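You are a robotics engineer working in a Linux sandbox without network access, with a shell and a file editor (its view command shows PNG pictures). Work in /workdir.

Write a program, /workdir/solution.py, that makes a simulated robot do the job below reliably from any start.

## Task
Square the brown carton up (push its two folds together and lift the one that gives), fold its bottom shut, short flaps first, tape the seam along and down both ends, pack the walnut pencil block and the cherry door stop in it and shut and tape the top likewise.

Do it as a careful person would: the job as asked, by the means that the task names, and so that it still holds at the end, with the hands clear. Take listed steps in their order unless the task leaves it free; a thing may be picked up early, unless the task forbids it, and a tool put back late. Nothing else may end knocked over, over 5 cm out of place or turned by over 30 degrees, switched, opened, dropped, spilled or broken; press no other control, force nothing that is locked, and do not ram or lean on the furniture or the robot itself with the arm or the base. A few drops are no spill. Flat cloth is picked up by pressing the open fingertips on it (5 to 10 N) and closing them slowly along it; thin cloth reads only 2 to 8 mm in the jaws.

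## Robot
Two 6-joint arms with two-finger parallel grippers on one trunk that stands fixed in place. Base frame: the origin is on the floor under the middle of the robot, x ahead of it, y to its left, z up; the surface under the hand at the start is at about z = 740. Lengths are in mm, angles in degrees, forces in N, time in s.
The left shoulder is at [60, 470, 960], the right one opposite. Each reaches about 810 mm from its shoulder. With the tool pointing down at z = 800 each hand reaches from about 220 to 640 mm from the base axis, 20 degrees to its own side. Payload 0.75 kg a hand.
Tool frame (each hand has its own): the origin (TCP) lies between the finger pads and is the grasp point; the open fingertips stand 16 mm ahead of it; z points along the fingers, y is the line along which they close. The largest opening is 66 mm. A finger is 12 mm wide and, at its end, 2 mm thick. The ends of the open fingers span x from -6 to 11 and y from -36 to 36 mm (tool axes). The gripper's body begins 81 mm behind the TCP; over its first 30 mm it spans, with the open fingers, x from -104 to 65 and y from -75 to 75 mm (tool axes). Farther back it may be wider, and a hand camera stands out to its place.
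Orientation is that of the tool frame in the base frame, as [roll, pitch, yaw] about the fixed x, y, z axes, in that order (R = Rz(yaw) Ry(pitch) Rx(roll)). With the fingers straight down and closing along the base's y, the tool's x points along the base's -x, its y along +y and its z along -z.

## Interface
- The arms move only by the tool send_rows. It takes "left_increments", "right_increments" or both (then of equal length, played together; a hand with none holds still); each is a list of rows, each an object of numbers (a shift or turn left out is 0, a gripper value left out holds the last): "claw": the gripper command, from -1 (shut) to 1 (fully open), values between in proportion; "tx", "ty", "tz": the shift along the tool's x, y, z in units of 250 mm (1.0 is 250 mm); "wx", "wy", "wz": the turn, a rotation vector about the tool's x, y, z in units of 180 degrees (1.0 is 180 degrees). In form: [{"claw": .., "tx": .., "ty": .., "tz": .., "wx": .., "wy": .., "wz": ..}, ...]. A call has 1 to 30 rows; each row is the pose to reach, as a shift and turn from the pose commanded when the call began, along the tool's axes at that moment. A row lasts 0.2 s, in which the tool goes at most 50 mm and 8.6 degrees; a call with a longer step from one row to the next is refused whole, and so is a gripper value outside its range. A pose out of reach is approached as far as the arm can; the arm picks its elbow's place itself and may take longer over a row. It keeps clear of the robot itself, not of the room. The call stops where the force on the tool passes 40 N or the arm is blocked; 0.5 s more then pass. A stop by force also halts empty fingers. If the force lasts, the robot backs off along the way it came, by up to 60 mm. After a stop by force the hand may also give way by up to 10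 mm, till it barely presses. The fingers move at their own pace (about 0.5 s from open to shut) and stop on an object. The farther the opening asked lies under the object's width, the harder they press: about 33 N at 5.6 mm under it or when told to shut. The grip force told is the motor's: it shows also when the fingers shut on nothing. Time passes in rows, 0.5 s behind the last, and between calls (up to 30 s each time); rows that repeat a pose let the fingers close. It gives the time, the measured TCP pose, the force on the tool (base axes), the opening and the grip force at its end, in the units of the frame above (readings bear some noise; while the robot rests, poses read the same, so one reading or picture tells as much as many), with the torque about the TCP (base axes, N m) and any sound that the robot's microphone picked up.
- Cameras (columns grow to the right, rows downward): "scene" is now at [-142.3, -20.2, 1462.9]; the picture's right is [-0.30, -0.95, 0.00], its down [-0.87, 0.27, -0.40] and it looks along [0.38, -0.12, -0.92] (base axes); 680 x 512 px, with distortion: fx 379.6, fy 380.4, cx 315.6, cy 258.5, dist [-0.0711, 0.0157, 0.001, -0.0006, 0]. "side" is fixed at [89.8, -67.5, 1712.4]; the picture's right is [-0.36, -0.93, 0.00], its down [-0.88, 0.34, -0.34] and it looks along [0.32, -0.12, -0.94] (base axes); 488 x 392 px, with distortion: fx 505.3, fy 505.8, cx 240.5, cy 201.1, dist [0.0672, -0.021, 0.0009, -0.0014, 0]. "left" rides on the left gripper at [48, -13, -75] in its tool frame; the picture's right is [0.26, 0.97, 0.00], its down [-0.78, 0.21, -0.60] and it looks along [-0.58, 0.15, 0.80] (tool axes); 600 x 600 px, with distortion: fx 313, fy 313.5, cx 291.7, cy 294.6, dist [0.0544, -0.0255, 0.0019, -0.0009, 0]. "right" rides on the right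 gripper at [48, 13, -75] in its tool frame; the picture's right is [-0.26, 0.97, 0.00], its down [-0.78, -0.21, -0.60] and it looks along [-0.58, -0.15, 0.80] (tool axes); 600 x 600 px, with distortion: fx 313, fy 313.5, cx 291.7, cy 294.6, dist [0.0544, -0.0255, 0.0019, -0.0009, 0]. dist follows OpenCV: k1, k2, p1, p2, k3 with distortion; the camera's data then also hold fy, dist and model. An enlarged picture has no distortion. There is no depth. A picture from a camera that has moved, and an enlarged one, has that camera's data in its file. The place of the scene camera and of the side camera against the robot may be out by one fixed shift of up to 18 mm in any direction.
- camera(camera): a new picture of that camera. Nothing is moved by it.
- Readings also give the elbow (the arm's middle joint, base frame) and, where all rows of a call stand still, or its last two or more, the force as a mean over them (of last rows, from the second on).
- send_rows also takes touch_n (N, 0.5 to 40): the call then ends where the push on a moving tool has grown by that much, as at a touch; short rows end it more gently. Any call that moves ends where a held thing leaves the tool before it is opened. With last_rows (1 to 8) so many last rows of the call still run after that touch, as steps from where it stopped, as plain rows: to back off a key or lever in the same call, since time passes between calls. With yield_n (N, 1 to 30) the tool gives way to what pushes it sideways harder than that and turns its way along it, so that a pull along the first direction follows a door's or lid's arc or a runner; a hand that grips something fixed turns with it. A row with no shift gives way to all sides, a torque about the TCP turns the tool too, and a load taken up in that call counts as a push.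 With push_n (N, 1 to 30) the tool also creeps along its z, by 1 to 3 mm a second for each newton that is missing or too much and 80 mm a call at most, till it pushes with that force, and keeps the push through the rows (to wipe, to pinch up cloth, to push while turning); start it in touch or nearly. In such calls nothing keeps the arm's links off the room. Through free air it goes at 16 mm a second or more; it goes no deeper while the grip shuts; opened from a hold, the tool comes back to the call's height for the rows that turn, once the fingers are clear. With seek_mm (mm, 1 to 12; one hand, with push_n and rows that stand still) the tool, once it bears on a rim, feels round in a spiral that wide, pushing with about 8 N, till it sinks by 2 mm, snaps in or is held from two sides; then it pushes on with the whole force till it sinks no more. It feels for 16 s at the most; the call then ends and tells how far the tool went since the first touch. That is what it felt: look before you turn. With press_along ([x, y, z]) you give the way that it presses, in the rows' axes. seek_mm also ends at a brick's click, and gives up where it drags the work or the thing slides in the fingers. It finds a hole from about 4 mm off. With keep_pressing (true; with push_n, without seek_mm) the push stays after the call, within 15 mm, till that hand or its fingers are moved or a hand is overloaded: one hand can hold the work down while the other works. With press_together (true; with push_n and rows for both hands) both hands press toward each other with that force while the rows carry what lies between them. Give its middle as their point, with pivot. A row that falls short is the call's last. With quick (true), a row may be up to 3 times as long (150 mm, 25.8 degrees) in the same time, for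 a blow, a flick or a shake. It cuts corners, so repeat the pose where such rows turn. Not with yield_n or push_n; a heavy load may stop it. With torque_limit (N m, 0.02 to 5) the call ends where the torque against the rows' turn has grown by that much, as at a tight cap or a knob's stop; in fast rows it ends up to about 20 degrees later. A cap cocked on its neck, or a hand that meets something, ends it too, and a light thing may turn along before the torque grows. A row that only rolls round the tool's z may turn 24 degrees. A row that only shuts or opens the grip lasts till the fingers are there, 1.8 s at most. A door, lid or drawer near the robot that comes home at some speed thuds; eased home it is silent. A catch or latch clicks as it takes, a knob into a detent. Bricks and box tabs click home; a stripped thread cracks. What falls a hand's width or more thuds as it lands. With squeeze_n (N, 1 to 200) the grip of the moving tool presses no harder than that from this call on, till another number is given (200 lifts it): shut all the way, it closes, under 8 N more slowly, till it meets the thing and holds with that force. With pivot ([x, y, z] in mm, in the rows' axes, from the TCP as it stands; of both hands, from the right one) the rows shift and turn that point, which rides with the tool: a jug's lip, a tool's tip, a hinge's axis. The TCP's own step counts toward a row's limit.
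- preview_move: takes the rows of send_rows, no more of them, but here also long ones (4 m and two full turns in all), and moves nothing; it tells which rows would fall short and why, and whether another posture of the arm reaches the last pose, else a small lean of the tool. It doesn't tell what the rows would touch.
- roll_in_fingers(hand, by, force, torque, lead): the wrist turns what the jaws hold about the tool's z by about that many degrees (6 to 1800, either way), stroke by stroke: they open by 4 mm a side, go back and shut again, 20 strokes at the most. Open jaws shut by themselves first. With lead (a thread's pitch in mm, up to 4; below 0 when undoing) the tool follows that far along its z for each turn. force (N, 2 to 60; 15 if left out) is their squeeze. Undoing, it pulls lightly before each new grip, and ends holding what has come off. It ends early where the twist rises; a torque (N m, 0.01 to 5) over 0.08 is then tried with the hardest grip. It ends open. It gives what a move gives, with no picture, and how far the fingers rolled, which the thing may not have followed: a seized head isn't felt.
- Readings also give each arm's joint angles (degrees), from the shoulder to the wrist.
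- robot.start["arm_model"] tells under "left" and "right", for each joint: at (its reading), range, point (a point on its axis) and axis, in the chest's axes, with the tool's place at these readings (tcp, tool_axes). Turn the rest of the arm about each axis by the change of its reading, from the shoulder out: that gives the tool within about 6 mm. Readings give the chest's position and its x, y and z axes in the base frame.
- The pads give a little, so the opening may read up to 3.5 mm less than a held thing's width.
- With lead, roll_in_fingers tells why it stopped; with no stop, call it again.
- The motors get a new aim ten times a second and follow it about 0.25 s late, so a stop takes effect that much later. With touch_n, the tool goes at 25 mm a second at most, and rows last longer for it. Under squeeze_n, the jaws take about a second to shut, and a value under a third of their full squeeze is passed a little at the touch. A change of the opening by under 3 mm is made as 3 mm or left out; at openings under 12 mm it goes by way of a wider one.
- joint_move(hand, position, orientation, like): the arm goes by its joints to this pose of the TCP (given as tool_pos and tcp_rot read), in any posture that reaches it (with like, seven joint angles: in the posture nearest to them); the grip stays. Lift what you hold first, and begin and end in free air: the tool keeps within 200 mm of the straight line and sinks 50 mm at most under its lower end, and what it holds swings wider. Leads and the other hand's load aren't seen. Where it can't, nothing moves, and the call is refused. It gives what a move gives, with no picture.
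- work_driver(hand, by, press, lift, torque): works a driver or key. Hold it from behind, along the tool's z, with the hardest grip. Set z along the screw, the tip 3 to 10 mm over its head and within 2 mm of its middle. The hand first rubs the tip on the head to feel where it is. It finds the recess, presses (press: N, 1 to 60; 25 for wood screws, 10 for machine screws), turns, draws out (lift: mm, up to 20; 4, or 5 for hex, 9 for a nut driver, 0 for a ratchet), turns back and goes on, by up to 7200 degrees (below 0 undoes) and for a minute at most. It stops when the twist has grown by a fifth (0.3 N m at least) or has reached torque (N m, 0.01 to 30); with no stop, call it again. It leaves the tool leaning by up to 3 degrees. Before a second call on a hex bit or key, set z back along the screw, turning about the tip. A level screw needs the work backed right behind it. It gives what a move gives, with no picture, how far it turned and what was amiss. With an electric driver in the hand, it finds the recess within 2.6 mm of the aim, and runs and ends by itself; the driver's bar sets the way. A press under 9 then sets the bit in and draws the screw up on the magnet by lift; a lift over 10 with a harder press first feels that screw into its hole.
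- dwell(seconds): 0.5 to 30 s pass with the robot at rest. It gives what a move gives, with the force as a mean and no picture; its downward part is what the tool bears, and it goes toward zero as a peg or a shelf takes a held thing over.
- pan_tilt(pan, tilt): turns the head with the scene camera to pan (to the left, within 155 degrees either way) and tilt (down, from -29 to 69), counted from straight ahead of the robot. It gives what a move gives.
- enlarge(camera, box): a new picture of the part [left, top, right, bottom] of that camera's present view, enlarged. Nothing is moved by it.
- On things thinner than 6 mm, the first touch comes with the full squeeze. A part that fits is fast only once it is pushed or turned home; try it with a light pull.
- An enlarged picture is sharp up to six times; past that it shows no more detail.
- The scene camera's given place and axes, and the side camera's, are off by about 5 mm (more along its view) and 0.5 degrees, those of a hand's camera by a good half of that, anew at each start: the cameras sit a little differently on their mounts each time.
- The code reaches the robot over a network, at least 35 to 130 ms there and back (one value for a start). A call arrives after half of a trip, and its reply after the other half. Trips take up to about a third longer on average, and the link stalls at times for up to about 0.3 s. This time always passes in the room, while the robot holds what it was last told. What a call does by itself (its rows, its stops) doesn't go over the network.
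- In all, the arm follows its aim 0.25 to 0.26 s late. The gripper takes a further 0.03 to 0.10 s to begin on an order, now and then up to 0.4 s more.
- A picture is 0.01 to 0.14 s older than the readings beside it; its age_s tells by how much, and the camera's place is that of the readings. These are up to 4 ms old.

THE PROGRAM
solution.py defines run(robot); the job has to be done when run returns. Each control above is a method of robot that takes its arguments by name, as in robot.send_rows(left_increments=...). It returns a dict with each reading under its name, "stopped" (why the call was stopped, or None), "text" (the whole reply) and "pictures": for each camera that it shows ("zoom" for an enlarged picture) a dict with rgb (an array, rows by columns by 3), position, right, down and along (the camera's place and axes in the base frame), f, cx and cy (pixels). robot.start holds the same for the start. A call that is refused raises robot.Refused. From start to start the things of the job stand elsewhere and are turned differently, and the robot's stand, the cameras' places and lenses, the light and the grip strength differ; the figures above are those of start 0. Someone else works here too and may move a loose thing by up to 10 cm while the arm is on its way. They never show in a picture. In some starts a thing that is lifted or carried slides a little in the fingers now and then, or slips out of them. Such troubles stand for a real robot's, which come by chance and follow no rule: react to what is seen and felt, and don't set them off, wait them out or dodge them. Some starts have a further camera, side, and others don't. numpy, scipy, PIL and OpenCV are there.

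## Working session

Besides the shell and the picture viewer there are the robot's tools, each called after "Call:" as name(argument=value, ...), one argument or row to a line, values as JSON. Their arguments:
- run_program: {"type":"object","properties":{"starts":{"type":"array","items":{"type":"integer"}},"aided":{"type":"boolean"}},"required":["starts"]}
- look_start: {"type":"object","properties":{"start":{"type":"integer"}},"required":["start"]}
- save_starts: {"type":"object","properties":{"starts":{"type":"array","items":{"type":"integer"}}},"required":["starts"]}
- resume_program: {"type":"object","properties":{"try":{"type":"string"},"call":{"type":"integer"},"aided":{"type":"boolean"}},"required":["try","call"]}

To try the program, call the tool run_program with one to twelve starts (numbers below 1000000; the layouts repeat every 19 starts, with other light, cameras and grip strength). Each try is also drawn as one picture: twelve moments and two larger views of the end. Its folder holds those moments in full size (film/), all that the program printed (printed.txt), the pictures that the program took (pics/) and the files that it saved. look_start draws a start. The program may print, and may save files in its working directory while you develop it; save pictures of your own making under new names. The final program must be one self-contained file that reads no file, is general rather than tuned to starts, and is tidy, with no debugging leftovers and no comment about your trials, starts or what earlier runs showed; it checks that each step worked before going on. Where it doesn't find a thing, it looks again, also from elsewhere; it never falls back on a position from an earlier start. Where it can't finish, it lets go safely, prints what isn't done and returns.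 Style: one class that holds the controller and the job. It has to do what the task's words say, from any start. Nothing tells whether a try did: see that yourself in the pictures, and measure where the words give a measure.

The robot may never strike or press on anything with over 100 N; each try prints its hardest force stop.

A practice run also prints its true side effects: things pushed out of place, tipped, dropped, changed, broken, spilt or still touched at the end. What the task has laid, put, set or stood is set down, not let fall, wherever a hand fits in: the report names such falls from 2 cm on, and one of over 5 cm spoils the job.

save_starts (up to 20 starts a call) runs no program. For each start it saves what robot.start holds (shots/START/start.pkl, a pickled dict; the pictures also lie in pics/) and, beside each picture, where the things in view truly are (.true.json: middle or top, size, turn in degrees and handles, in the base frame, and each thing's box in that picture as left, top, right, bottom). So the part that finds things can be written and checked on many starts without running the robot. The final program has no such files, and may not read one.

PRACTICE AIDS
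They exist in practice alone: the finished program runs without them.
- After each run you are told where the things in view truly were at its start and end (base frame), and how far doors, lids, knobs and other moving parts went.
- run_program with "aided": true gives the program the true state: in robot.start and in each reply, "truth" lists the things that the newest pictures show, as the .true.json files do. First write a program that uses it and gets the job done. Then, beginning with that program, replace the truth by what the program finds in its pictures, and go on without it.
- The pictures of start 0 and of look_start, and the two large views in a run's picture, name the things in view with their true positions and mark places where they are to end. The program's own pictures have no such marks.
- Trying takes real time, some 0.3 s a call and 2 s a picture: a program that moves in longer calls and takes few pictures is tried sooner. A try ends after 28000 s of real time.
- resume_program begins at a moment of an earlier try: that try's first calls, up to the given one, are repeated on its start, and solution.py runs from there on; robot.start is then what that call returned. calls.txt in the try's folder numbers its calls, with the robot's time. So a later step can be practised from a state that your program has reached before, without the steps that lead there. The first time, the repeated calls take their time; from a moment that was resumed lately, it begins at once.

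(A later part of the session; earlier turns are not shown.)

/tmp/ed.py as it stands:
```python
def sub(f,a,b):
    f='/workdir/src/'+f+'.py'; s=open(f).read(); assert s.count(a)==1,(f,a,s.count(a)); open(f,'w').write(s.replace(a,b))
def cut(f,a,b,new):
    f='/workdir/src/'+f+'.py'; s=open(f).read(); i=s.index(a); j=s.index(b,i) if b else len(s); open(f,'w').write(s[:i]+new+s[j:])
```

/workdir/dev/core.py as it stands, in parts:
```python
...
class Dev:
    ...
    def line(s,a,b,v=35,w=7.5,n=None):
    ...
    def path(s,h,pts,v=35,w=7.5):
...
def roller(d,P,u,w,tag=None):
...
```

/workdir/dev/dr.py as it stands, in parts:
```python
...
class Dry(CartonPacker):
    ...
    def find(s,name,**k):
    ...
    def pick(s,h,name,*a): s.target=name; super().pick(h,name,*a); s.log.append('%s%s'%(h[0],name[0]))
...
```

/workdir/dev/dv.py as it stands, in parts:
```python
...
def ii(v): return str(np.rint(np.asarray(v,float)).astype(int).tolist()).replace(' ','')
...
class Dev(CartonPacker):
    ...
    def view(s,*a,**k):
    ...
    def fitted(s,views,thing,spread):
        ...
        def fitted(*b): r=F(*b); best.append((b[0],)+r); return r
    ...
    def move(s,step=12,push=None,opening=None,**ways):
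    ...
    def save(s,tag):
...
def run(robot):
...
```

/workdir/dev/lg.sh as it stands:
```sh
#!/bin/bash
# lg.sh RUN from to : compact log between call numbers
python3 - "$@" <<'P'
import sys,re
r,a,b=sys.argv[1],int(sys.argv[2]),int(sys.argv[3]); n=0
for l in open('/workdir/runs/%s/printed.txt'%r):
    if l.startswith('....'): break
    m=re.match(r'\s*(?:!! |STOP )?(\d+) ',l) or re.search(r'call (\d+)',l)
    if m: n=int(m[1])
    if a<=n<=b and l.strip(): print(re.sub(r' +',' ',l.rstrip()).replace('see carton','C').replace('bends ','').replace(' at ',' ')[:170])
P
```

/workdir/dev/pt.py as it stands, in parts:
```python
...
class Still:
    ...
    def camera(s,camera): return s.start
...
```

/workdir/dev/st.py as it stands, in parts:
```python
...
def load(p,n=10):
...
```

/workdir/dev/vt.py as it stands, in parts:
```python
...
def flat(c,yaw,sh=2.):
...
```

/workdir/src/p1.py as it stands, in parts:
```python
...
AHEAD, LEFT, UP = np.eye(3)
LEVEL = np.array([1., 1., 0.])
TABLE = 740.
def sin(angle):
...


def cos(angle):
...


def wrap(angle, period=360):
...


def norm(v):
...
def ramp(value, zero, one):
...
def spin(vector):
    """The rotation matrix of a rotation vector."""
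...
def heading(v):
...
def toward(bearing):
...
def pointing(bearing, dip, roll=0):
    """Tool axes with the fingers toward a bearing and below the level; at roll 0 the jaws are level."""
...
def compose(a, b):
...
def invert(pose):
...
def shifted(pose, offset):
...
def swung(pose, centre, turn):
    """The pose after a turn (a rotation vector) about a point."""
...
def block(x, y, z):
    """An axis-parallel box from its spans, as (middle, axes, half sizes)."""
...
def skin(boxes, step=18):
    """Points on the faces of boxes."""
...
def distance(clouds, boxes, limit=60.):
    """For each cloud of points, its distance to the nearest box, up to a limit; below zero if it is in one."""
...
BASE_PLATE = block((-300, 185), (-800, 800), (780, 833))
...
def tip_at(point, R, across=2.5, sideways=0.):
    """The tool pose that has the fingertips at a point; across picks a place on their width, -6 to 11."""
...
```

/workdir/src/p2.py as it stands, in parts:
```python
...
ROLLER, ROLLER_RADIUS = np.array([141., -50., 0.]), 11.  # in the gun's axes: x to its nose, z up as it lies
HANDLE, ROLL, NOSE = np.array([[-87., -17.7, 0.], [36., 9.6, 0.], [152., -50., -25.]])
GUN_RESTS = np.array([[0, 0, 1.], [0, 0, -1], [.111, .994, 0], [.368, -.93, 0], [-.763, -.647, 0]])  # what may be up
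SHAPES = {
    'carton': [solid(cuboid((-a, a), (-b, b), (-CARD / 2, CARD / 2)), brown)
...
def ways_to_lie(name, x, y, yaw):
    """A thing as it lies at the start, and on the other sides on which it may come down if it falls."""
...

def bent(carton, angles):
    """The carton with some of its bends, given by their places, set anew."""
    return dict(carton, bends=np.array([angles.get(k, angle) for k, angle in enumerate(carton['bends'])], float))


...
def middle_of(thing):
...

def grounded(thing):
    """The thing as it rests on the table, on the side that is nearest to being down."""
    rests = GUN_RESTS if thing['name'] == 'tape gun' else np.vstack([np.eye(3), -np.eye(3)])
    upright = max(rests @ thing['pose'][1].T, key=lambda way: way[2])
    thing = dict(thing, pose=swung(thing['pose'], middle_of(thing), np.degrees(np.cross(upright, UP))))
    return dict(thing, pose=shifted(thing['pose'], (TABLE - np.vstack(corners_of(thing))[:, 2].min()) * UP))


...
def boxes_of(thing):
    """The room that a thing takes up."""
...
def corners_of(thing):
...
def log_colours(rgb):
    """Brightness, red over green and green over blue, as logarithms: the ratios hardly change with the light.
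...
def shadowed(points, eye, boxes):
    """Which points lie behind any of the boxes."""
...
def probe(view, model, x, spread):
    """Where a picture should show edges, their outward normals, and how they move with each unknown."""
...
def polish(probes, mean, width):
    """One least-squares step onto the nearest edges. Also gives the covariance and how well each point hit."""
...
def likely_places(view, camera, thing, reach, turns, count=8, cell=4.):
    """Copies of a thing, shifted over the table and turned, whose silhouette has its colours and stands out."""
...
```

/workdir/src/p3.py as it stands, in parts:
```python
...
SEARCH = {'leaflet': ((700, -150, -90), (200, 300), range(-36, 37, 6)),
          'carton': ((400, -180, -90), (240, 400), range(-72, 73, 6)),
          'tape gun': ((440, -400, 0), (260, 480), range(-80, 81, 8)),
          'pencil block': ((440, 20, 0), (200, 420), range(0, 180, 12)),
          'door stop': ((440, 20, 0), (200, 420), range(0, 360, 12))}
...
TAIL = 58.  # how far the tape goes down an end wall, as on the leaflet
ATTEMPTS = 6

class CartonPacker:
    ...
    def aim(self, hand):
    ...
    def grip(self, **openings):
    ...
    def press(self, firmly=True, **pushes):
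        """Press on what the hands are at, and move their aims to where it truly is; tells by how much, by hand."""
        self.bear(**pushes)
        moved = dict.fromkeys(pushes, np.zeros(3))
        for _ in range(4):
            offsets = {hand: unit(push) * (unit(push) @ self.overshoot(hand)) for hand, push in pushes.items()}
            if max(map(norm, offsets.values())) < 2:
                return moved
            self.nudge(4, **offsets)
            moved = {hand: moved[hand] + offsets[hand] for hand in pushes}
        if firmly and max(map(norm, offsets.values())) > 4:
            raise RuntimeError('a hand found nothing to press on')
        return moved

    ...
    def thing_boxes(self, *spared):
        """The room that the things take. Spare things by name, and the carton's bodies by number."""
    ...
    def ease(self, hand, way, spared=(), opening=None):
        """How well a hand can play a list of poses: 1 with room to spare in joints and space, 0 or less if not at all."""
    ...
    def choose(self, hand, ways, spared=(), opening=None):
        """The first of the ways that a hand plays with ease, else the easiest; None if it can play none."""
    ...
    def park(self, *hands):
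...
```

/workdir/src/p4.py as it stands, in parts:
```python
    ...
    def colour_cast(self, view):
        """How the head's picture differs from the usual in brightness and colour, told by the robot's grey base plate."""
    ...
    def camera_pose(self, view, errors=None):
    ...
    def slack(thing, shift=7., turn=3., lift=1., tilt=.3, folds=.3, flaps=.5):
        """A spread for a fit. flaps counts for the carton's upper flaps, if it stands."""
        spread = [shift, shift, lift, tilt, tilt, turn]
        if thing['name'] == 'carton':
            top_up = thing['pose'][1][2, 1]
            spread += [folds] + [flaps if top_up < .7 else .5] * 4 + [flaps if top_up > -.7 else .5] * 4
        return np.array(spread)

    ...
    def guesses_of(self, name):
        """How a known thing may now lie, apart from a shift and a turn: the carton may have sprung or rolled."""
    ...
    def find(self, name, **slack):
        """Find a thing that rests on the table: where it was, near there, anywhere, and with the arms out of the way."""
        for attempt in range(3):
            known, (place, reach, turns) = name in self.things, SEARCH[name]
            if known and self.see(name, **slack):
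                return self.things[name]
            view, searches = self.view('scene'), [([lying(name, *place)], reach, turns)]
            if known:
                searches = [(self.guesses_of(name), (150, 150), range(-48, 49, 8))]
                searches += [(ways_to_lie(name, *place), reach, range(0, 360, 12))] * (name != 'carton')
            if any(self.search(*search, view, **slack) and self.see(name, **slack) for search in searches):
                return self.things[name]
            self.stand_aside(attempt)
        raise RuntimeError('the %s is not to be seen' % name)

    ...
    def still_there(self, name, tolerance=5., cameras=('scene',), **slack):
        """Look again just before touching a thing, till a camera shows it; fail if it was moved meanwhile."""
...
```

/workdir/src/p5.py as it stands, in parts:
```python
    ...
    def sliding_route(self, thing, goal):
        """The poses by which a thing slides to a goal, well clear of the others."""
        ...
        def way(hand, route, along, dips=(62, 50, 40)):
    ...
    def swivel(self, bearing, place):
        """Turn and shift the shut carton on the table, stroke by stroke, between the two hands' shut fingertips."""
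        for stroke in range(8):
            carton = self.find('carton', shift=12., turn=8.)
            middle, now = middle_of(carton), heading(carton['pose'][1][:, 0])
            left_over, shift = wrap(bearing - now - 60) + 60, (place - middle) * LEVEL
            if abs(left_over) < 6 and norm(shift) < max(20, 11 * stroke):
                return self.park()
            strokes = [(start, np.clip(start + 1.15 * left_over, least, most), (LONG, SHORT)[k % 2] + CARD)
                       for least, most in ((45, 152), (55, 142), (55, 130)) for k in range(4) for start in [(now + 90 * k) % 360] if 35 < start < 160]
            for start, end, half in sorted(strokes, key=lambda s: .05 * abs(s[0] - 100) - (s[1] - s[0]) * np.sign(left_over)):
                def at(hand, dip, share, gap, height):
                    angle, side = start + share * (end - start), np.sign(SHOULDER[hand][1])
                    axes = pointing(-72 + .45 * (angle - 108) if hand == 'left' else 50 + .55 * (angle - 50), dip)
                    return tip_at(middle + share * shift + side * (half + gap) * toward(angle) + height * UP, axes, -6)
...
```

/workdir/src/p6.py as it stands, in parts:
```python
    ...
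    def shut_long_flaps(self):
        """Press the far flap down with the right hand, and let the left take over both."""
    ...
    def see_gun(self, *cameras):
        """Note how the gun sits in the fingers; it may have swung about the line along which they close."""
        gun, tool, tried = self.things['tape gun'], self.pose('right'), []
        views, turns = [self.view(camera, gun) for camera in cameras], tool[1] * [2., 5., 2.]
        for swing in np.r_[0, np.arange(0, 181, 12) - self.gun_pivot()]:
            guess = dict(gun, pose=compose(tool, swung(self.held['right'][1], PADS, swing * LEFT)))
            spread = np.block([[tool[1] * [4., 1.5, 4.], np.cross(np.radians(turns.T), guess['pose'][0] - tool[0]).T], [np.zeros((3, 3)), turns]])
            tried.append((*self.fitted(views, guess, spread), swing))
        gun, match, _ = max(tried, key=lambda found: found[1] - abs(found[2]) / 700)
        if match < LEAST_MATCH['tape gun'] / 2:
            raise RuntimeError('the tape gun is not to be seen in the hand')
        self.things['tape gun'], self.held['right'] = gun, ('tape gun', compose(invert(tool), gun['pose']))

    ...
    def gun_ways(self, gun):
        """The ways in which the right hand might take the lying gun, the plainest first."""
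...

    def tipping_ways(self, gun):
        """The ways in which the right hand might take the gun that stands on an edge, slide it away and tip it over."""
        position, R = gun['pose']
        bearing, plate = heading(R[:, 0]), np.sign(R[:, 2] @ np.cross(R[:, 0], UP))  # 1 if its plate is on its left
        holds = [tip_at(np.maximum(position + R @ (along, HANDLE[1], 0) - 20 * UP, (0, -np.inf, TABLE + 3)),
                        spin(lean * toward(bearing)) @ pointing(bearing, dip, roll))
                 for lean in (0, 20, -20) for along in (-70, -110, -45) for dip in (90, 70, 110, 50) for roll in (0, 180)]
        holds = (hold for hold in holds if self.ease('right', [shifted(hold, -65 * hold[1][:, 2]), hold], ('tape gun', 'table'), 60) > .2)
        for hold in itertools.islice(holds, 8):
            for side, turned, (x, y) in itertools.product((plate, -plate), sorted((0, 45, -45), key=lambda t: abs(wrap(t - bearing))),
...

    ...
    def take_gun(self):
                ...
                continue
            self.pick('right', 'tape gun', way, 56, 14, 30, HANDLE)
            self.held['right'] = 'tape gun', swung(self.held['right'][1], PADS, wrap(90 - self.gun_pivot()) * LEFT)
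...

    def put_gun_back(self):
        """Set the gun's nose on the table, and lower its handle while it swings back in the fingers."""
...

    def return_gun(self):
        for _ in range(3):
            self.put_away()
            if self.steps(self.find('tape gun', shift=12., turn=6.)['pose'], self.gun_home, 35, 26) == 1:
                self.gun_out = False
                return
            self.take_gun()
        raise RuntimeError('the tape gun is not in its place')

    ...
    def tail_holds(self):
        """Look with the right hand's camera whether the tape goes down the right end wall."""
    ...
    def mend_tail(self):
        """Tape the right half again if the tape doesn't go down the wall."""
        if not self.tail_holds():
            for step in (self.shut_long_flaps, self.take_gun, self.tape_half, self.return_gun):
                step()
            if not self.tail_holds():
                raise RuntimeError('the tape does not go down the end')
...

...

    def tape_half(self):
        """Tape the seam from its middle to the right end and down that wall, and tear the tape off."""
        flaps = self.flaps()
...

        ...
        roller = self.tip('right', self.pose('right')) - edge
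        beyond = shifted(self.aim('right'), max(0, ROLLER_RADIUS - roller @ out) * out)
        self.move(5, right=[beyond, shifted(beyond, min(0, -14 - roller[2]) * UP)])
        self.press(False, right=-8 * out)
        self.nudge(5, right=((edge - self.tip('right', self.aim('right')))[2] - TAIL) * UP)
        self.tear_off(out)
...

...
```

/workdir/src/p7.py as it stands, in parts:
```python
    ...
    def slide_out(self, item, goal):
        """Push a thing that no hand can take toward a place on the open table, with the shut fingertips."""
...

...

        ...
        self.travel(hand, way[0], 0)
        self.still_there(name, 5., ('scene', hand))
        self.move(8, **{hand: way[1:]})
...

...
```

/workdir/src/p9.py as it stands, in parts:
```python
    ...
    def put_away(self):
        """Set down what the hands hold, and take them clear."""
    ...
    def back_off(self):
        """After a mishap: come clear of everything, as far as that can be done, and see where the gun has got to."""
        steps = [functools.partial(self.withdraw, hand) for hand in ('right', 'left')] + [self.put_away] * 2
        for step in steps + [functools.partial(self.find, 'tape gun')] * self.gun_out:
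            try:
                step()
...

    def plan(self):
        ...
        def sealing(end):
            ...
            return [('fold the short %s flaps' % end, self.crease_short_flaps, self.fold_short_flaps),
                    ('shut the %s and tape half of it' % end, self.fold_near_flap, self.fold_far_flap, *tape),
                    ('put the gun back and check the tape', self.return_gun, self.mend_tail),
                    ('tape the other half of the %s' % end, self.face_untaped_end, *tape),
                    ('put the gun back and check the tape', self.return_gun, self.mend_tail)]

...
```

```bash
cd /workdir; python3 - <<'E'
import sys; sys.path.insert(0,'/tmp')
from ed import *
sub('p2',"""GUN_RESTS = np.array([[0, 0, 1.], [0, 0, -1], [.111, .994, 0], [.368, -.93, 0], [-.763, -.647, 0]])  # what may be up
""","""# What may be up, in the gun's axes: as it lies flat, stands on an edge, or leans with its handle on something
GUN_RESTS = np.array([[0, 0, 1.], [0, 0, -1], [.111, .994, 0], [.368, -.93, 0], [-.763, -.647, 0]]
                     + [cos(25) * (cos(roll) * LEFT + sin(roll) * UP) - sin(25) * AHEAD for roll in range(0, 360, 30)])
""")
sub('p4',"""        spread = [shift, shift, lift, tilt, tilt, turn]
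""","""        if thing['name'] == 'tape gun' and not lies_flat(thing):
            lift, tilt = 3., 8.
        spread = [shift, shift, lift, tilt, tilt, turn]
""")
sub('p2',"""def grounded(thing):
    \"\"\"The thing as it rests on the table, on the side that is nearest to being down.\"\"\"
    rests = GUN_RESTS if thing['name'] == 'tape gun' else np.vstack([np.eye(3), -np.eye(3)])
    upright = max(rests @ thing['pose'][1].T, key=lambda way: way[2])
    thing = dict(thing, pose=swung(thing['pose'], middle_of(thing), np.degrees(np.cross(upright, UP))))
    return dict(thing, pose=shifted(thing['pose'], (TABLE - np.vstack(corners_of(thing))[:, 2].min()) * UP))
""","""def lies_flat(thing):
    return abs(thing['pose'][1][2, 2]) > .97


def lowered(thing, turn):
    \"\"\"The thing turned about its middle, with its lowest corner on the table.\"\"\"
    thing = dict(thing, pose=swung(thing['pose'], middle_of(thing), turn))
    return dict(thing, pose=shifted(thing['pose'], (TABLE - np.vstack(corners_of(thing))[:, 2].min()) * UP))


def grounded(thing):
    \"\"\"The thing as it rests on the table, on the side that is nearest to being down.\"\"\"
    rests = GUN_RESTS if thing['name'] == 'tape gun' else np.vstack([np.eye(3), -np.eye(3)])
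    return lowered(thing, np.degrees(np.cross(max(rests @ thing['pose'][1].T, key=lambda way: way[2]), UP)))
""")
E
cat > /tmp/g1.py <<'E'
exec(open('/workdir/dev/st.py').read())
from PIL import Image
def getview(path,cast=None):
    q=pickle.load(open('/workdir/runs/%s.pkl'%path,'rb')); v=q['views'][0]; v['log']=log_colours(v['rgb']); return q,v
def show(d,v,th,name):
    im=v['rgb'].copy(); p=probe(v,lambda x,_:(th,d.camera_pose(v)),np.zeros(1),np.ones((1,1)))
    if p:
        for uv,t,h in zip(p['pixels'],p['along'],polish([p],np.zeros(1),1.5)[2]):
            a,b=[tuple(((uv+k*t)*16).astype(int).tolist()) for k in(-2,2)]; cv2.line(im,a,b,(0,255,255) if h>.3 else (255,0,255),1,cv2.LINE_AA,4)
    Image.fromarray(im).save(name)
def desc(t): R=t['pose'][1]; return '%s yaw %d tilt %d rise %d'%(ii(t['pose'][0]),heading(R[:,0]),math.degrees(math.acos(np.clip(R[2,2],-1,1))),-math.degrees(math.asin(R[2,0])))
def test(run,qn,kn):
    q,v=getview('%s/q%04d'%(run,qn)); d=Dry(10); d.errors=q['errors']; d.things=q['things']; cast=d.colour_cast(v); v['log']=v['log']-cast
    _,z=getview('%s/k%04d'%(run,kn)); z['log']=z['log']-cast
    name='tape gun'; place,reach,_=SEARCH[name]; camera=d.camera_pose(v); v=dict(v,screens=v['screens']+d.thing_boxes(name)); t0=time.time(); T=[]
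    for g in ways_to_lie(name,*place):
        for p in likely_places(v,camera,g,reach,range(0,360,12),count=CNT):
            th,m=d.fitted([v],p,d.slack(p,shift=9.,turn=5.,lift=2.)); T.append((m*ramp(shadowed(skin(boxes_of(th)),camera[0],v['screens']).mean(),.9,.5),th))
    T.sort(key=lambda t:-t[0]); print(run,qn,'%.0fs'%(time.time()-t0))
    for k,(m,th) in enumerate(T[:4]):
        g=grounded(th); t2,m2=d.fitted([z],g,d.slack(g)); print('  %.2f'%m,desc(th),'| zoom %.2f'%m2,desc(t2))
        if k==0: show(d,z,t2,'/tmp/g_%s_%d.png'%(run[-3:],qn))
CNT=8
if __name__=='__main__':
    for a in sys.argv[1:]:
        r,q,k=a.split(':'); test(r,int(q),int(k))
E
(python3 /tmp/g1.py 117_start177:1416:1417 117_start171:537:606 > /tmp/o1 2>&1 &  python3 /tmp/g1.py 117_start172:947:970 117_start172:1003:1004 > /tmp/o2 2>&1; wait); cat /tmp/o1 /tmp/o2
```

```text
117_start177 1416 31s
  0.75 [405,-342,819] yaw -88 tilt 90 rise 25 | zoom 0.63 [405,-342,817] yaw -89 tilt 89 rise 25
  0.59 [406,-343,823] yaw -74 tilt 145 rise 34 | zoom 0.41 [401,-342,825] yaw -77 tilt 146 rise 33
  0.56 [419,-340,811] yaw -80 tilt 126 rise 30 | zoom 0.42 [410,-339,819] yaw -79 tilt 119 rise 31
  0.55 [385,-350,848] yaw -89 tilt 136 rise 27 | zoom 0.44 [387,-352,849] yaw -88 tilt 135 rise 25
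117_start171 537 32s
  0.61 [495,-304,765] yaw -103 tilt 179 rise 0 | zoom 0.26 [498,-293,765] yaw -102 tilt 179 rise 0
  0.44 [541,-356,848] yaw -70 tilt 141 rise 15 | zoom 0.24 [545,-359,850] yaw -69 tilt 143 rise 17
  0.42 [534,-371,849] yaw -39 tilt 136 rise 33 | zoom 0.15 [536,-372,849] yaw -41 tilt 135 rise 32
  0.41 [477,-880,816] yaw -23 tilt 85 rise 24 | zoom 0.00 [477,-880,816] yaw -25 tilt 89 rise 24
117_start172 947 29s
  0.87 [466,-309,812] yaw -77 tilt 135 rise 32 | zoom 0.76 [464,-308,812] yaw -78 tilt 136 rise 32
  0.54 [467,-308,820] yaw -83 tilt 125 rise 25 | zoom 0.40 [465,-310,820] yaw -82 tilt 124 rise 28
  0.48 [524,-169,817] yaw 50 tilt 84 rise 17 | zoom 0.29 [525,-170,816] yaw 49 tilt 88 rise 21
  0.47 [554,-198,811] yaw 41 tilt 139 rise 19 | zoom 0.35 [553,-200,811] yaw 40 tilt 141 rise 18
117_start172 1003 30s
  0.89 [457,-300,811] yaw -75 tilt 149 rise 21 | zoom 0.76 [455,-301,810] yaw -75 tilt 150 rise 21
  0.86 [444,-294,825] yaw -74 tilt 149 rise 22 | zoom 0.75 [453,-300,812] yaw -75 tilt 149 rise 21
  0.50 [502,-328,765] yaw -97 tilt 179 rise 0 | zoom 0.38 [498,-328,765] yaw -97 tilt 179 rise 0
  0.49 [509,-170,788] yaw 104 tilt 102 rise -23 | zoom 0.59 [502,-168,787] yaw 102 tilt 95 rise -20
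```

```bash
cd /workdir; python3 - <<'E'
import sys; sys.path.insert(0,'/tmp')
from ed import *
sub('p4',"""        if thing['name'] == 'tape gun' and not lies_flat(thing):
            lift, tilt = 3., 8.
""","""        if thing['name'] == 'tape gun' and not lies_flat(thing):  # it may lean more or less
            foot = min(np.vstack(corners_of(thing)), key=lambda corner: corner[2])
            return pivoting(np.diag([shift, shift, lift]), np.diag([8., 8., turn]), thing['pose'][0] - foot)
""")
sub('p2',"""def bent(carton, angles):""",'''def pivoting(shifts, turns, arm):
    """The spread of a thing that may shift and turn by these columns, about a point; arm leads from there to it."""
    return np.block([[shifts, np.cross(np.radians(turns.T), arm).T], [np.zeros((3, 3)), turns]])


def bent(carton, angles):''')
sub('p6',"""        views, turns = [self.view(camera, gun) for camera in cameras], tool[1] * [2., 5., 2.]
""","""        views = [self.view(camera, gun) for camera in cameras]
""")
sub('p6',"""            spread = np.block([[tool[1] * [4., 1.5, 4.], np.cross(np.radians(turns.T), guess['pose'][0] - tool[0]).T], [np.zeros((3, 3)), turns]])
""","""            spread = pivoting(tool[1] * [4., 1.5, 4.], tool[1] * [2., 5., 2.], guess['pose'][0] - tool[0])
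""")
sub('p4',"""                searches = [(self.guesses_of(name), (150, 150), range(-48, 49, 8))]
""","""                searches = [(self.guesses_of(name), (150, 150), range(-48, 49, 8))] * (name != 'tape gun')
""")
cut('p6',"    def tipping_ways(self, gun):","            self.pick('right', 'tape gun', way, 56, 14, 30, HANDLE)",'''    def dragging_ways(self, gun):
        """The ways in which the right hand might take the gun however it rests, drag it into the open, and tip it till it lies."""
        position, R = gun['pose']
        bearing, others = heading(R[:, 0]), self.thing_boxes('tape gun')
        holds = [tip_at(np.maximum(position + R @ (along, HANDLE[1], 0) - deep * UP, (0, -np.inf, TABLE + 3)),
                        spin(lean * toward(bearing)) @ pointing(bearing, dip, roll))
                 for deep in (20, 10) for lean in (0, 20, -20, 35, -35) for along in (-70, -110, -45)
                 for dip in (90, 70, 110, 50) for roll in (0, 180)]
        holds = (hold for hold in holds if self.ease('right', [shifted(hold, -65 * hold[1][:, 2]), hold], ('tape gun', 'table'), 60) > .2)
        faces = [face for face in (1, -1) if face * R[2, 2] > -.4]
        turns = sorted((wrap(turned - bearing) for turned in (0, 45, -45)), key=abs)
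        for hold, face, turn, (x, y) in itertools.product(itertools.islice(holds, 12), faces, turns, ((450, -500), (400, -560))):
            goal = dict(gun, pose=shifted(swung(gun['pose'], position, turn * UP), ((x, y, 0) - position) * LEVEL))
            normal = face * goal['pose'][1][:, 2]
            tip = np.cross(normal, UP) * max(0, math.degrees(math.acos(min(1, normal[2]))) - 35) / max(.1, norm(normal * LEVEL))
            route = self.sliding_route(gun, goal['pose']) + [lowered(goal, share * tip)['pose'] for share in (.35, .7, 1)]
            way = [shifted(compose(pose, compose(invert(gun['pose']), hold)), min(k, 4) * UP) for k, pose in enumerate(route)]
            if distance([skin(boxes_of(dict(gun, pose=pose))) for pose in route[-4:]], others).min() > 15:
                yield [shifted(hold, -65 * hold[1][:, 2])] + way + [shifted(way[-1], 15 * UP - 75 * way[-1][1][:, 2])]

    def drag_gun(self, gun):
        way = self.choose('right', self.dragging_ways(gun), ('tape gun', 'table'), 50)
        if not way:
            return self.slide_out(gun, np.array([450., -520., 0.]))
        self.pick('right', 'tape gun', way, 60, 14, 42, HANDLE)
        self.move(10, right=way[2:-1])
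        self.held['right'] = None
        self.grip(right=56.)
        self.move(10, right=way[-1])
        position, R = self.things['tape gun']['pose']
        self.things['tape gun'] = ways_to_lie('tape gun', *position[:2], heading(R[:, 0]))[int(R[2, 2] < 0)]
        self.park('right')

    def take_gun(self):
        """Take the tape gun by its handle, and let it swing into line with the fingers."""
        for _ in range(6):
            if self.holds('right'):
                self.put_gun_back()
            gun = self.find('tape gun')
            if not self.gun_home or not self.gun_out and self.steps(self.gun_home, gun['pose'], 35, 26) > 1:
                self.gun_home = gun['pose']  # if someone has moved it, that is its place now
            self.gun_out, way = True, lies_flat(gun) and self.choose('right', self.gun_ways(gun), ('tape gun', 'table'), 56)
            if not way:
                self.drag_gun(gun)
                continue
''')
sub('p6',"""    def return_gun(self):
        for _ in range(3):
            self.put_away()
""","""    def return_gun(self):
        \"\"\"Lay the gun back in its place, from the hand or from wherever it has fallen.\"\"\"
        if not self.gun_out:
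            return
        for _ in range(3):
            self.put_away()
""")
sub('p6',"""        beyond = shifted(self.aim('right'), max(0, ROLLER_RADIUS - roller @ out) * out)
        self.move(5, right=[beyond, shifted(beyond, min(0, -14 - roller[2]) * UP)])
        self.press(False, right=-8 * out)
""","""        gap, down, aim = roller @ out - ROLLER_RADIUS, min(0, -14 - roller[2]) * UP, self.aim('right')
        self.move(5, right=[shifted(aim, max(0, -gap) * out + share * down) for share in (0, 1)])
        self.move(4, {'right': -push * out}, right=[shifted(aim, down - (gap + extra) * out) for extra in (0, 1)])
""")
sub('p6','''    def tape_half(self):
        """Tape the seam from its middle to the right end and down that wall, and tear the tape off."""''','''    def tape_half(self, push=9.):
        """Tape the seam from its middle to the right end and, with such a push, down that wall; tear the tape off."""''')
sub('p6','''        """Tape the right half again if the tape doesn't go down the wall."""
        if not self.tail_holds():
            for step in (self.shut_long_flaps, self.take_gun, self.tape_half, self.return_gun):
                step()
''','''        """Tape the right half again, more firmly, if the tape doesn't go down the wall."""
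        if not self.tail_holds():
            self.shut_long_flaps()
            self.take_gun()
            self.tape_half(13.)
            self.return_gun()
''')
sub('p5',"norm(shift) < max(20, 11 * stroke)","norm(shift) < max(45, 11 * stroke)")
sub('p7',"self.still_there(name, 5., ('scene', hand))","self.still_there(name, 9., ('scene', hand))")
sub('p9',"""        \"\"\"After a mishap: come clear of everything, as far as that can be done, and see where the gun has got to.\"\"\"
        steps = [functools.partial(self.withdraw, hand) for hand in ('right', 'left')] + [self.put_away] * 2
        for step in steps + [functools.partial(self.find, 'tape gun')] * self.gun_out:
""","""        \"\"\"After a mishap: come clear of everything, as far as that can be done.\"\"\"
        for step in [functools.partial(self.withdraw, hand) for hand in ('right', 'left')] + [self.put_away] * 2:
""")
sub('p9',"self.fold_near_flap, self.fold_far_flap, *tape)","self.return_gun, self.fold_near_flap, self.fold_far_flap, *tape)")
sub('p9',"self.face_untaped_end, *tape)","self.return_gun, self.face_untaped_end, *tape)")
sub('p3',"ATTEMPTS = 6","ATTEMPTS = 8")
E
grep -n "press(" src/*.py; grep -n "def ways_to_lie" -A7 src/p2.py; grep -n "^def frame" -A6 src/p1.py
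(python3 /tmp/g1.py 117_start177:1416:1417 > /tmp/o1 2>&1 &  python3 /tmp/g1.py 117_start172:947:970 117_start172:1003:1004 > /tmp/o2 2>&1; wait); cat /tmp/o1 /tmp/o2
```

```text
src/p3.py:201:    def press(self, firmly=True, **pushes):
src/p5.py:109:        felt = self.press(**dict.fromkeys(ways, -11 * UP))
src/p5.py:146:        self.press(left=-7 * UP, right=-7 * UP)
src/p5.py:218:            self.relax(4, left=shifted(brace[2], self.press(left=-5 * UP)['left'] + UP))
src/p6.py:144:            self.press(right=-12 * UP)
src/p6.py:165:        self.press(left=-20 * UP)
src/p6.py:280:        with contextlib.suppress(RuntimeError):
src/p6.py:381:        longer = self.press(right=-8 * UP)['right'] @ self.aim('right')[1]
101:def ways_to_lie(name, x, y, yaw):
102-    """A thing as it lies at the start, and on the other sides on which it may come down if it falls."""
103-    thing = lying(name, x, y, yaw)
104-    position, R = thing['pose']
105-    ups = {'pencil block': [LEFT], 'door stop': [LEFT, -LEFT], 'tape gun': GUN_RESTS[1:]}.get(name, ())
106-    return [thing] + [grounded(dict(thing, pose=(position, R @ frame(up, AHEAD).T))) for up in ups]
107-
108-
69:def frame(z, x):
70-    """The axes with this z, and with x as near to the given one as can be."""
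71-    z = unit(z)
72-    x = unit(x - z * (x @ z))
73-    return np.column_stack([x, np.cross(z, x), z])
74-
75-
117_start177 1416 29s
  0.75 [406,-343,818] yaw -88 tilt 89 rise 25 | zoom 0.60 [404,-345,817] yaw -88 tilt 88 rise 25
  0.53 [387,-350,849] yaw -87 tilt 141 rise 25 | zoom 0.41 [390,-343,849] yaw -90 tilt 138 rise 23
  0.52 [433,-354,787] yaw -142 tilt 85 rise -20 | zoom 0.40 [435,-369,779] yaw -137 tilt 88 rise -17
  0.52 [420,-244,831] yaw -31 tilt 86 rise 51 | zoom 0.37 [418,-248,829] yaw -33 tilt 88 rise 50
117_start172 947 27s
  0.88 [461,-306,818] yaw -77 tilt 135 rise 32 | zoom 0.77 [459,-306,818] yaw -77 tilt 136 rise 32
  0.50 [470,-308,818] yaw -87 tilt 129 rise 22 | zoom 0.35 [471,-308,820] yaw -85 tilt 122 rise 24
  0.48 [554,-199,810] yaw 41 tilt 138 rise 19 | zoom 0.35 [554,-203,809] yaw 38 tilt 141 rise 19
  0.46 [494,-231,806] yaw 120 tilt 89 rise -28 | zoom 0.23 [496,-241,811] yaw 122 tilt 91 rise -31
117_start172 1003 27s
  0.89 [462,-303,805] yaw -75 tilt 149 rise 21 | zoom 0.79 [461,-303,803] yaw -76 tilt 151 rise 21
  0.85 [458,-301,809] yaw -75 tilt 150 rise 23 | zoom 0.79 [461,-303,804] yaw -76 tilt 151 rise 21
  0.63 [494,-158,816] yaw 52 tilt 134 rise 28 | zoom 0.34 [496,-158,814] yaw 50 tilt 139 rise 27
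  0.54 [462,-301,816] yaw -76 tilt 130 rise 19 | zoom 0.33 [457,-290,818] yaw -71 tilt 119 rise 19
```

```bash
cd /workdir; python3 - <<'E'
import sys; sys.path.insert(0,'/tmp')
from ed import *
sub('p3',"def press(self, firmly=True, **pushes):","def press(self, **pushes):")
sub('p3',"if firmly and max(map(norm, offsets.values())) > 4:","if max(map(norm, offsets.values())) > 4:")
E
cat > /tmp/g2.py <<'E'
exec(open('/workdir/dev/st.py').read())
def desc(t): R=t['pose'][1]; return '%s yaw %d tilt %d rise %d'%(ii(t['pose'][0]),heading(R[:,0]),math.degrees(math.acos(np.clip(R[2,2],-1,1))),-math.degrees(math.asin(R[2,0])))
rng=np.random.default_rng(int(sys.argv[1]))
STS=['117_start177/s_16_0','117_start171/s_9_0','117_start172/s_16_0','117_start174/s_9_0']
def trial(st,gun):
    d=load(st); d.things['tape gun']=gun; d.gun_out=True; d.log=[]; d.worst={}; t0=time.time()
    so=d.slide_out
    def slide(*a): d.log.append('PUSH'); so(*a)
    d.slide_out=slide
    try: d.return_gun(); res='ok'
    except RuntimeError as e: res='FAIL %s'%e
    print(st[9:12],desc(gun),res,*d.log,'%.0fs'%(time.time()-t0),[(k,round(v)) for k,v in d.worst.items() if v<0],flush=True)
for n in range(int(sys.argv[2])):
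    st=STS[n%4]; d=load(st); others=d.thing_boxes('tape gun')+[BASE_PLATE]; cb=boxes_of(d.things['carton'])
    k=rng.choice([0,1,1,2,3,-1,-1,-1]); k=rng.integers(5,17) if k<0 else k
    while True:
        g=ways_to_lie('tape gun',rng.uniform(300,560),rng.uniform(-520,-250),rng.uniform(-180,180))[k]; S=skin(boxes_of(g),9)
        if k<5:
            if 2<distance([S],others)[0]<40 and S[:,0].min()>d.table_edge-20: break
        else:
            B=boxes_of(g); H=skin(B[:1],9); m=middle_of(d.things['carton'])
            if distance([skin(B[1:],9)],others)[0]>2 and .3<distance([H],cb)[0]<9 and distance([H-15*UP],cb)[0]<.1 and distance([H+15*UP],cb)[0]>5: break
    trial(st,g)
E
(timeout 560 python3 /tmp/g2.py 1 20 > /tmp/o1 2>&1 &  timeout 560 python3 /tmp/g2.py 2 20 > /tmp/o2 2>&1; wait); cat /tmp/o1 /tmp/o2
```

```text
177 [547,-481,785] yaw 161 tilt 90 rise -6 ok rt rt 2s []
171 [381,-406,788] yaw 117 tilt 90 rise -21 FAIL the tape gun does not come into line with the fingers rt rt rt rt rt rt 2s []
172 [440,-431,766] yaw 103 tilt 179 rise 0 ok rt 0s []
174 [379,-398,785] yaw -131 tilt 90 rise -6 ok rt rt 1s []
177 [502,-354,785] yaw 150 tilt 90 rise -6 ok rt rt 1s []
171 [316,-347,785] yaw 126 tilt 90 rise -6 FAIL the tape gun does not come into line with the fingers rt rt rt rt rt rt 2s [(('drag_gun:5', 'r', 'things'), -1)]
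172 [433,-317,766] yaw -126 tilt 180 rise 0 ok rt rt 6s []
174 [513,-336,788] yaw 103 tilt 90 rise -21 ok rt rt 1s []
177 [355,-315,849] yaw -122 tilt 38 rise 24 ok rt rt 1s []
171 [357,-358,788] yaw 10 tilt 90 rise -21 ok rt rt 1s []
172 [357,-386,766] yaw -144 tilt 179 rise 0 ok rt 1s []
174 [377,-364,768] yaw -46 tilt 0 rise 0 ok rt 1s []
177 [513,-268,788] yaw -121 tilt 90 rise -21 ok rt rt 3s []
171 [502,-454,788] yaw -73 tilt 90 rise -21 ok rt rt 1s []
172 [522,-287,856] yaw -46 tilt 90 rise 25 ok rt rt 1s []
177 [532,-311,827] yaw -65 tilt 25 rise 25 ok rt rt 4s []
```

```bash
cd /workdir; cat > /tmp/g3.py <<'E'
exec(open('/tmp/g2.py').read().split('for n in range')[0].replace('int(sys.argv[1])','1'))
d=load('117_start171/s_9_0'); print({k:ii(middle_of(t)) for k,t in d.things.items()},d.table_edge)
d.things['tape gun']=ways_to_lie('tape gun',381,-406,117)[3]; d.gun_out=True
for k in range(3):
    g=d.things['tape gun']; W=list(d.gun_ways(g)) if lies_flat(g) else []
    print(desc(g),len(W),[why(d,'right',w,('tape gun','table'),56) for w in W[:6]])
    d.drag_gun(g)
E
python3 /tmp/g3.py
```

```text
{'leaflet': '[624,-284,871]', 'carton': '[385,-149,866]', 'tape gun': '[372,-640,768]', 'pencil block': '[434,84,759]', 'door stop': '[308,251,757]'} 190.0
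[381,-406,788] yaw 117 tilt 90 rise -21 0 []
[400,-560,768] yaw 27 tilt 0 rise 0 0 []
[400,-560,768] yaw 0 tilt 0 rise 0 0 []
```

```bash
cd /workdir; python3 - <<'E'
import sys; sys.path.insert(0,'/tmp')
from ed import *
cut('p6',"    def dragging_ways(self, gun):","    def drag_gun(self, gun):",'''    def dragging_routes(self, gun):
        """The poses by which the gun, however it rests, might slide to where it can be taken, and tip till it falls flat."""
        (position, R), others = gun['pose'], self.thing_boxes('tape gun')
        for normal in [normal for normal in (R[:, 2], -R[:, 2]) if normal[2] > -.4]:
            tip = np.cross(normal, UP) * heading((normal[2], norm(normal * LEVEL))) / max(.01, norm(normal * LEVEL))
            stages = [gun] + [lowered(gun, share * tip * (1 - 35 / max(35, norm(tip)))) for share in (.35, .7, 1)] + [lowered(gun, tip)]
            turns = sorted((wrap(bearing - heading(stages[-1]['pose'][1][:, 0])) for bearing in (0, 40, -40)), key=abs)
            for turn, spot in itertools.product(turns, ((450, -500, 0), self.gun_home[0], (400, -560, 0))):
                ends = [dict(gun, pose=shifted(swung(stage['pose'], position, turn * UP), (spot - position) * LEVEL)) for stage in stages]
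                if distance([skin(boxes_of(end)) for end in ends], others).min() > 15 and self.gun_way(ends[-1]):
                    yield self.sliding_route(gun, ends[0]['pose']) + [end['pose'] for end in ends[1:-1]]

    def dragging_ways(self, gun):
        """The ways in which the right hand might take the gun by its handle and lead it along such a route."""
        (position, R), bearing = gun['pose'], heading(gun['pose'][1][:, 0])
        holds = [tip_at(np.maximum(position + R @ (along, HANDLE[1], 0) - deep * UP, (0, -np.inf, TABLE + 3)),
                        spin(lean * toward(bearing)) @ pointing(bearing, dip, roll))
                 for deep in (20, 10) for lean in (0, 20, -20, 35, -35) for along in (-70, -110, -45)
                 for dip in (90, 70, 110, 50) for roll in (0, 180)]
        holds = (hold for hold in holds if self.ease('right', [shifted(hold, -65 * hold[1][:, 2]), hold], ('tape gun', 'table'), 60) > .2)
        for hold, route in itertools.product(itertools.islice(holds, 12), self.dragging_routes(gun)):
            way = [shifted(compose(pose, compose(invert(gun['pose']), hold)), min(k, 4) * UP) for k, pose in enumerate(route)]
            yield [shifted(hold, -65 * hold[1][:, 2])] + way + [shifted(way[-1], 15 * UP - 75 * way[-1][1][:, 2])]

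''')
sub('p6',"""    def dragging_routes(self, gun):""","""    def gun_way(self, gun):
        return self.choose('right', self.gun_ways(gun), ('tape gun', 'table'), 56) if lies_flat(gun) else None

    def dragging_routes(self, gun):""")
sub('p6',"lies_flat(gun) and self.choose('right', self.gun_ways(gun), ('tape gun', 'table'), 56)","self.gun_way(gun)")
E
python3 - <<'E'
s=open('/tmp/g2.py').read()
s=s.replace("    k=rng.choice([0,1,1,2,3,-1,-1,-1]); k=rng.integers(5,17) if k<0 else k\n    while True:\n","    k0=rng.choice([0,1,1,2,3,-1,-1,-1]); G=ways_to_lie('tape gun',0,0,0)\n    while True:\n        k=rng.integers(5,17) if k0<0 else k0\n")
s=s.replace("g=ways_to_lie('tape gun',rng.uniform(300,560),rng.uniform(-520,-250),rng.uniform(-180,180))[k];","g=dict(G[k],pose=shifted(swung(G[k]['pose'],np.zeros(3),rng.uniform(-180,180)*UP),np.array([rng.uniform(300,560),rng.uniform(-520,-250),0])));")
open('/tmp/g2.py','w').write(s)
E
(timeout 280 python3 /tmp/g2.py 1 28 > /tmp/o1 2>&1 &  timeout 280 python3 /tmp/g2.py 2 28 > /tmp/o2 2>&1; wait); cat /tmp/o1 /tmp/o2 | sed 's/ \[\]//'
```

```text
177 [440,-431,785] yaw 91 tilt 90 rise -6 ok rt rt 2s
171 [405,-465,788] yaw -131 tilt 90 rise -21 ok rt rt 1s
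172 [487,-294,788] yaw 52 tilt 90 rise -21 ok rt rt 2s
174 [533,-406,766] yaw -6 tilt 180 rise 0 ok rt rt 1s
177 [530,-342,788] yaw 117 tilt 90 rise -21 ok rt rt 2s
171 [500,-463,788] yaw -91 tilt 90 rise -21 ok rt rt 2s
172 [458,-323,849] yaw -61 tilt 141 rise 25 ok rt rt 2s
177 [352,-281,860] yaw -142 tilt 116 rise 24 ok rt rt 2s
171 [377,-517,788] yaw -175 tilt 90 rise -21 ok rt rt 1s
172 [492,-353,811] yaw -69 tilt 38 rise 25 ok rt rt 1s
```

```bash
cd /workdir; cat > /tmp/g4.py <<'E'
exec(open('/tmp/g2.py').read().split('for n in range')[0])
G=ways_to_lie('tape gun',0,0,0)
def put(k,x,y,yaw): return dict(G[k],pose=shifted(swung(G[k]['pose'],np.zeros(3),yaw*UP),np.array([x,y,0.])))
for n in range(int(sys.argv[2])):
    st=STS[n%4]; d=load(st); others=d.thing_boxes('tape gun')+[BASE_PLATE]; cb=boxes_of(d.things['carton']); m=middle_of(d.things['carton'])
    k0=rng.choice([0,0,1,1,1,-1,-1,-1])
    for t in range(300):
        if k0>=0:
            g=put(k0,rng.uniform(280,580),rng.uniform(-450,-230),rng.uniform(-180,180)); S=skin(boxes_of(g),12)
            if 1<distance([S],others)[0]<25 and S[:,0].min()>d.table_edge-20: break
        else:
            k=rng.integers(5,17); yaw=rng.uniform(-130,-50); x=m[0]+rng.uniform(-70,70); y=m[1]-108
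            for far in range(200,40,-4):
                g=put(k,x+far*cos(yaw),y+far*sin(yaw),yaw); B=boxes_of(g)
                if distance([skin(B[:1],9)],cb)[0]<3: break
            else: continue
            if distance([skin(B[1:],12)],others)[0]>2 and distance([skin(B[:1],9)+12*UP],cb)[0]>5: break
    else: continue
    trial(st,g)
E
(timeout 200 python3 /tmp/g4.py 1 24 > /tmp/o1 2>&1 &  timeout 200 python3 /tmp/g4.py 2 24 > /tmp/o2 2>&1; wait); cat /tmp/o1 /tmp/o2 | sed 's/ \[\]//'
```

```text
177 [403,-329,766] yaw -170 tilt 180 rise 0 ok rt 1s
171 [359,-357,765] yaw -141 tilt 179 rise 0 ok rt rt 4s
172 [357,-434,765] yaw -87 tilt 179 rise 0 ok rt 1s
174 [306,-385,860] yaw -122 tilt 63 rise 25 ok rt rt 3s
177 [555,-303,766] yaw 69 tilt 180 rise 0 ok rt 1s
171 [329,-445,765] yaw -156 tilt 179 rise 0 ok rt 1s
172 [430,-357,768] yaw 27 tilt 0 rise 0 ok rt 1s
174 [509,-387,860] yaw -52 tilt 116 rise 25 ok rt rt 3s
177 [423,-365,768] yaw 41 tilt 0 rise 0 ok rt 0s
171 [316,-394,860] yaw -123 tilt 63 rise 25 ok rt rt 1s
172 [457,-339,765] yaw -166 tilt 179 rise 0 ok rt 1s
174 [281,-403,767] yaw 93 tilt 0 rise 0 ok rt 1s
177 [460,-333,768] yaw -19 tilt 0 rise 0 ok rt 1s
171 [382,-426,768] yaw -19 tilt 0 rise 0 ok rt rt 1s
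172 [526,-407,766] yaw 148 tilt 180 rise 0 ok rt 1s
174 [526,-398,767] yaw 108 tilt 0 rise 0 ok rt 1s
177 [429,-345,811] yaw -65 tilt 141 rise 25 ok rt rt 3s
171 [402,-402,860] yaw -65 tilt 116 rise 25 ok rt rt 2s
172 [460,-428,766] yaw -77 tilt 180 rise 0 ok rt 1s
174 [435,-387,860] yaw -56 tilt 116 rise 25 ok rt rt 4s
177 [539,-383,766] yaw -63 tilt 180 rise 0 ok rt 1s
171 [314,-326,768] yaw 157 tilt 0 rise 0 ok rt 1s
172 [383,-397,768] yaw 140 tilt 0 rise 0 ok rt 1s
174 [463,-393,768] yaw -136 tilt 0 rise 0 ok rt 1s
177 [419,-331,827] yaw -106 tilt 25 rise 25 ok rt rt 4s
171 [397,-369,766] yaw 8 tilt 180 rise 0 ok rt rt 1s
172 [412,-383,768] yaw 40 tilt 0 rise 0 ok rt 1s
174 [464,-431,767] yaw -88 tilt 0 rise 0 ok rt 1s
177 [481,-405,765] yaw -87 tilt 179 rise 0 ok rt 1s
171 [326,-364,768] yaw 24 tilt 0 rise 0 ok rt rt 2s
172 [568,-294,765] yaw 85 tilt 179 rise 0 ok rt 2s
174 [422,-410,766] yaw 107 tilt 180 rise 0 ok rt 1s
177 [411,-301,821] yaw -102 tilt 116 rise 25 ok rt rt 7s
171 [430,-400,860] yaw -60 tilt 116 rise 25 ok rt rt 3s
172 [392,-312,821] yaw -98 tilt 116 rise 24 ok rt rt 9s
174 [344,-388,860] yaw -124 tilt 63 rise 25 ok rt rt 2s
177 [342,-342,811] yaw -94 tilt 141 rise 24 ok rt rt 2s
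171 [313,-397,860] yaw -121 tilt 63 rise 24 ok rt rt 2s
172 [481,-374,766] yaw -1 tilt 180 rise 0 ok rt rt 2s
174 [461,-425,768] yaw 115 tilt 0 rise 0 ok rt 1s
177 [497,-298,821] yaw -54 tilt 116 rise 24 ok rt rt 5s
171 [442,-380,765] yaw -111 tilt 179 rise 0 ok rt rt 2s
172 [367,-359,811] yaw -80 tilt 38 rise 25 ok rt rt 2s
174 [302,-379,860] yaw -129 tilt 63 rise 25 ok rt rt 4s
177 [538,-274,768] yaw -102 tilt 0 rise 0 ok rt 2s
171 [425,-386,860] yaw -50 tilt 116 rise 25 ok rt rt 2s
172 [503,-399,768] yaw -154 tilt 0 rise 0 ok rt 1s
174 [539,-338,765] yaw -173 tilt 179 rise 0 ok PUSH rt rt 8s [(('slide_out:20', 'r', 'things'), -23)]
```

```bash
cd /workdir; dev/lg.sh 117_start174 380 440 | cut -c1-150 | grep -v "^ [0-9]* C 0" ; echo; dev/lg.sh 117_start178 440 500 | cut -c1-160; echo; dev/lg.sh 117_start175 80 260 | cut -c1-150 | grep -E "^(==|!!|STOP)"
```

```text
 380 see tape gun 0.62 [460,-603,768] yaw 21 err [15,-15,-1] 0 tilt 0/0
== 8_1 mend_tail call 380 t 818 cpu 69
 383 tape right True [60,65,62,64,-1,1,-1,0]
== 9_0 face_untaped_end call 384 t 829 cpu 69
 402 search carton 0.65 [378,-216,819] yaw -29 [88,90,90,90,90,1,0,1,-1] true [88,90,90,90,90,1,1,0,0] err [10,-38,-47] [9,-40,-46]
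!! 404 9_0 the left hand finds no free way face_untaped_end:1881 swivel:1425 travel:915 [88,90,90,90,90,1,1,0,0]
== 9_0 face_untaped_end call 410 t 897 cpu 90
!! 413 9_0 the left hand finds no free way face_untaped_end:1881 swivel:1425 travel:915 [?,90,?,?,90,1,?,?,0]
== 9_0 face_untaped_end call 415 t 916 cpu 105
!! 418 9_0 the left hand finds no free way face_untaped_end:1881 swivel:1425 travel:915 [?,90,?,?,90,1,?,?,0]
== 9_0 face_untaped_end call 420 t 933 cpu 120
!! 404 9_0 the left hand finds no free way face_untaped_end:1881 swivel:1425 travel:915 [88,90,90,90,90,1,1,0,0]
!! 413 9_0 the left hand finds no free way face_untaped_end:1881 swivel:1425 travel:915 [?,90,?,?,90,1,?,?,0]
!! 418 9_0 the left hand finds no free way face_untaped_end:1881 swivel:1425 travel:915 [?,90,?,?,90,1,?,?,0]

== 9_2 take_gun call 444 t 994 cpu 67
 445 see tape gun 0.68 [424,-492,768] yaw 12 err [1,-3,-1] 0 tilt 0/0
 447 see tape gun 0.67 [424,-492,768] yaw 12 err [1,-3,-1] 0 tilt 0/0
 455 held 0.75 [568,-467,926] yaw 8 err [2,-3,-3] 2 tilt 80/80 in tool [2,18,98] [1,-91,1] pivot 89 across 1 dip 80 roller [600,-512,787]
== 9_3 tape_half call 455 t 1016 cpu 68
 456 C 0.78 [440,-148,866] yaw 94 [88,90,90,90,90,3,2,0,1] true [88,90,90,90,90,1,1,0,0] err [-1,-2,0] [-3,-3,0]
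 463 held 0.76 [438,-159,1108] yaw 93 err [3,-3,-4] 1 tilt 90/89 in tool [3,18,101] [1,-91,1] pivot 89 across 1 dip 61 roller [436,-137,960]
 468 heard: rip
 469 heard: rip
 470 heard: snap, rip
 476 held 0.69 [451,-398,985] yaw 91 err [1,-2,-1] 0 tilt 89/88 in tool [5,20,101] [0,-91,1] pivot 88 across 4 dip 4 roller [447,-262,924]
 478 heard: rip
 483 heard: snap
 489 C 0.71 [440,-148,866] yaw 95 [88,90,90,90,90,3,2,0,0] true [88,90,90,90,90,?,?,0,?] err [-2,-3,0] [-2,-3,0]
 490 tape scene False [0,49,-1,50,-1,1,-1,0]
!! 491 9_3 the tape does not hold the seam tape_half:1874 check_seam:1802 [88,90,90,90,90,?,?,0,?]
 495 held 0.71 [450,-403,1040] yaw 91 err [2,-2,-3] 2 tilt 89/88 in tool [4,8,104] [5,-90,-4] pivot 89 across 1 dip 70 roller [452,-404,890]
!! 491 9_3 the tape does not hold the seam tape_half:1874 check_seam:1802 [88,90,90,90,90,?,?,0,?]

== 3_0 calibrate call 81 t 172 cpu 14
== 4_0 pop_open call 131 t 316 cpu 21
!! 182 4_0 no fold of the carton gives pop_open:1273 [2,0,0,0,0,0,0,0,?]
== 4_0 pop_open call 188 t 410 cpu 23
== 4_1 square call 234 t 485 cpu 32
!! 236 4_1 the carton has fallen flat square:1349 [10,0,0,0,0,0,0,0,?]
== 4_0 pop_open call 241 t 503 cpu 32
!! 182 4_0 no fold of the carton gives pop_open:1273 [2,0,0,0,0,0,0,0,?]
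!! 236 4_1 the carton has fallen flat square:1349 [10,0,0,0,0,0,0,0,?]
```

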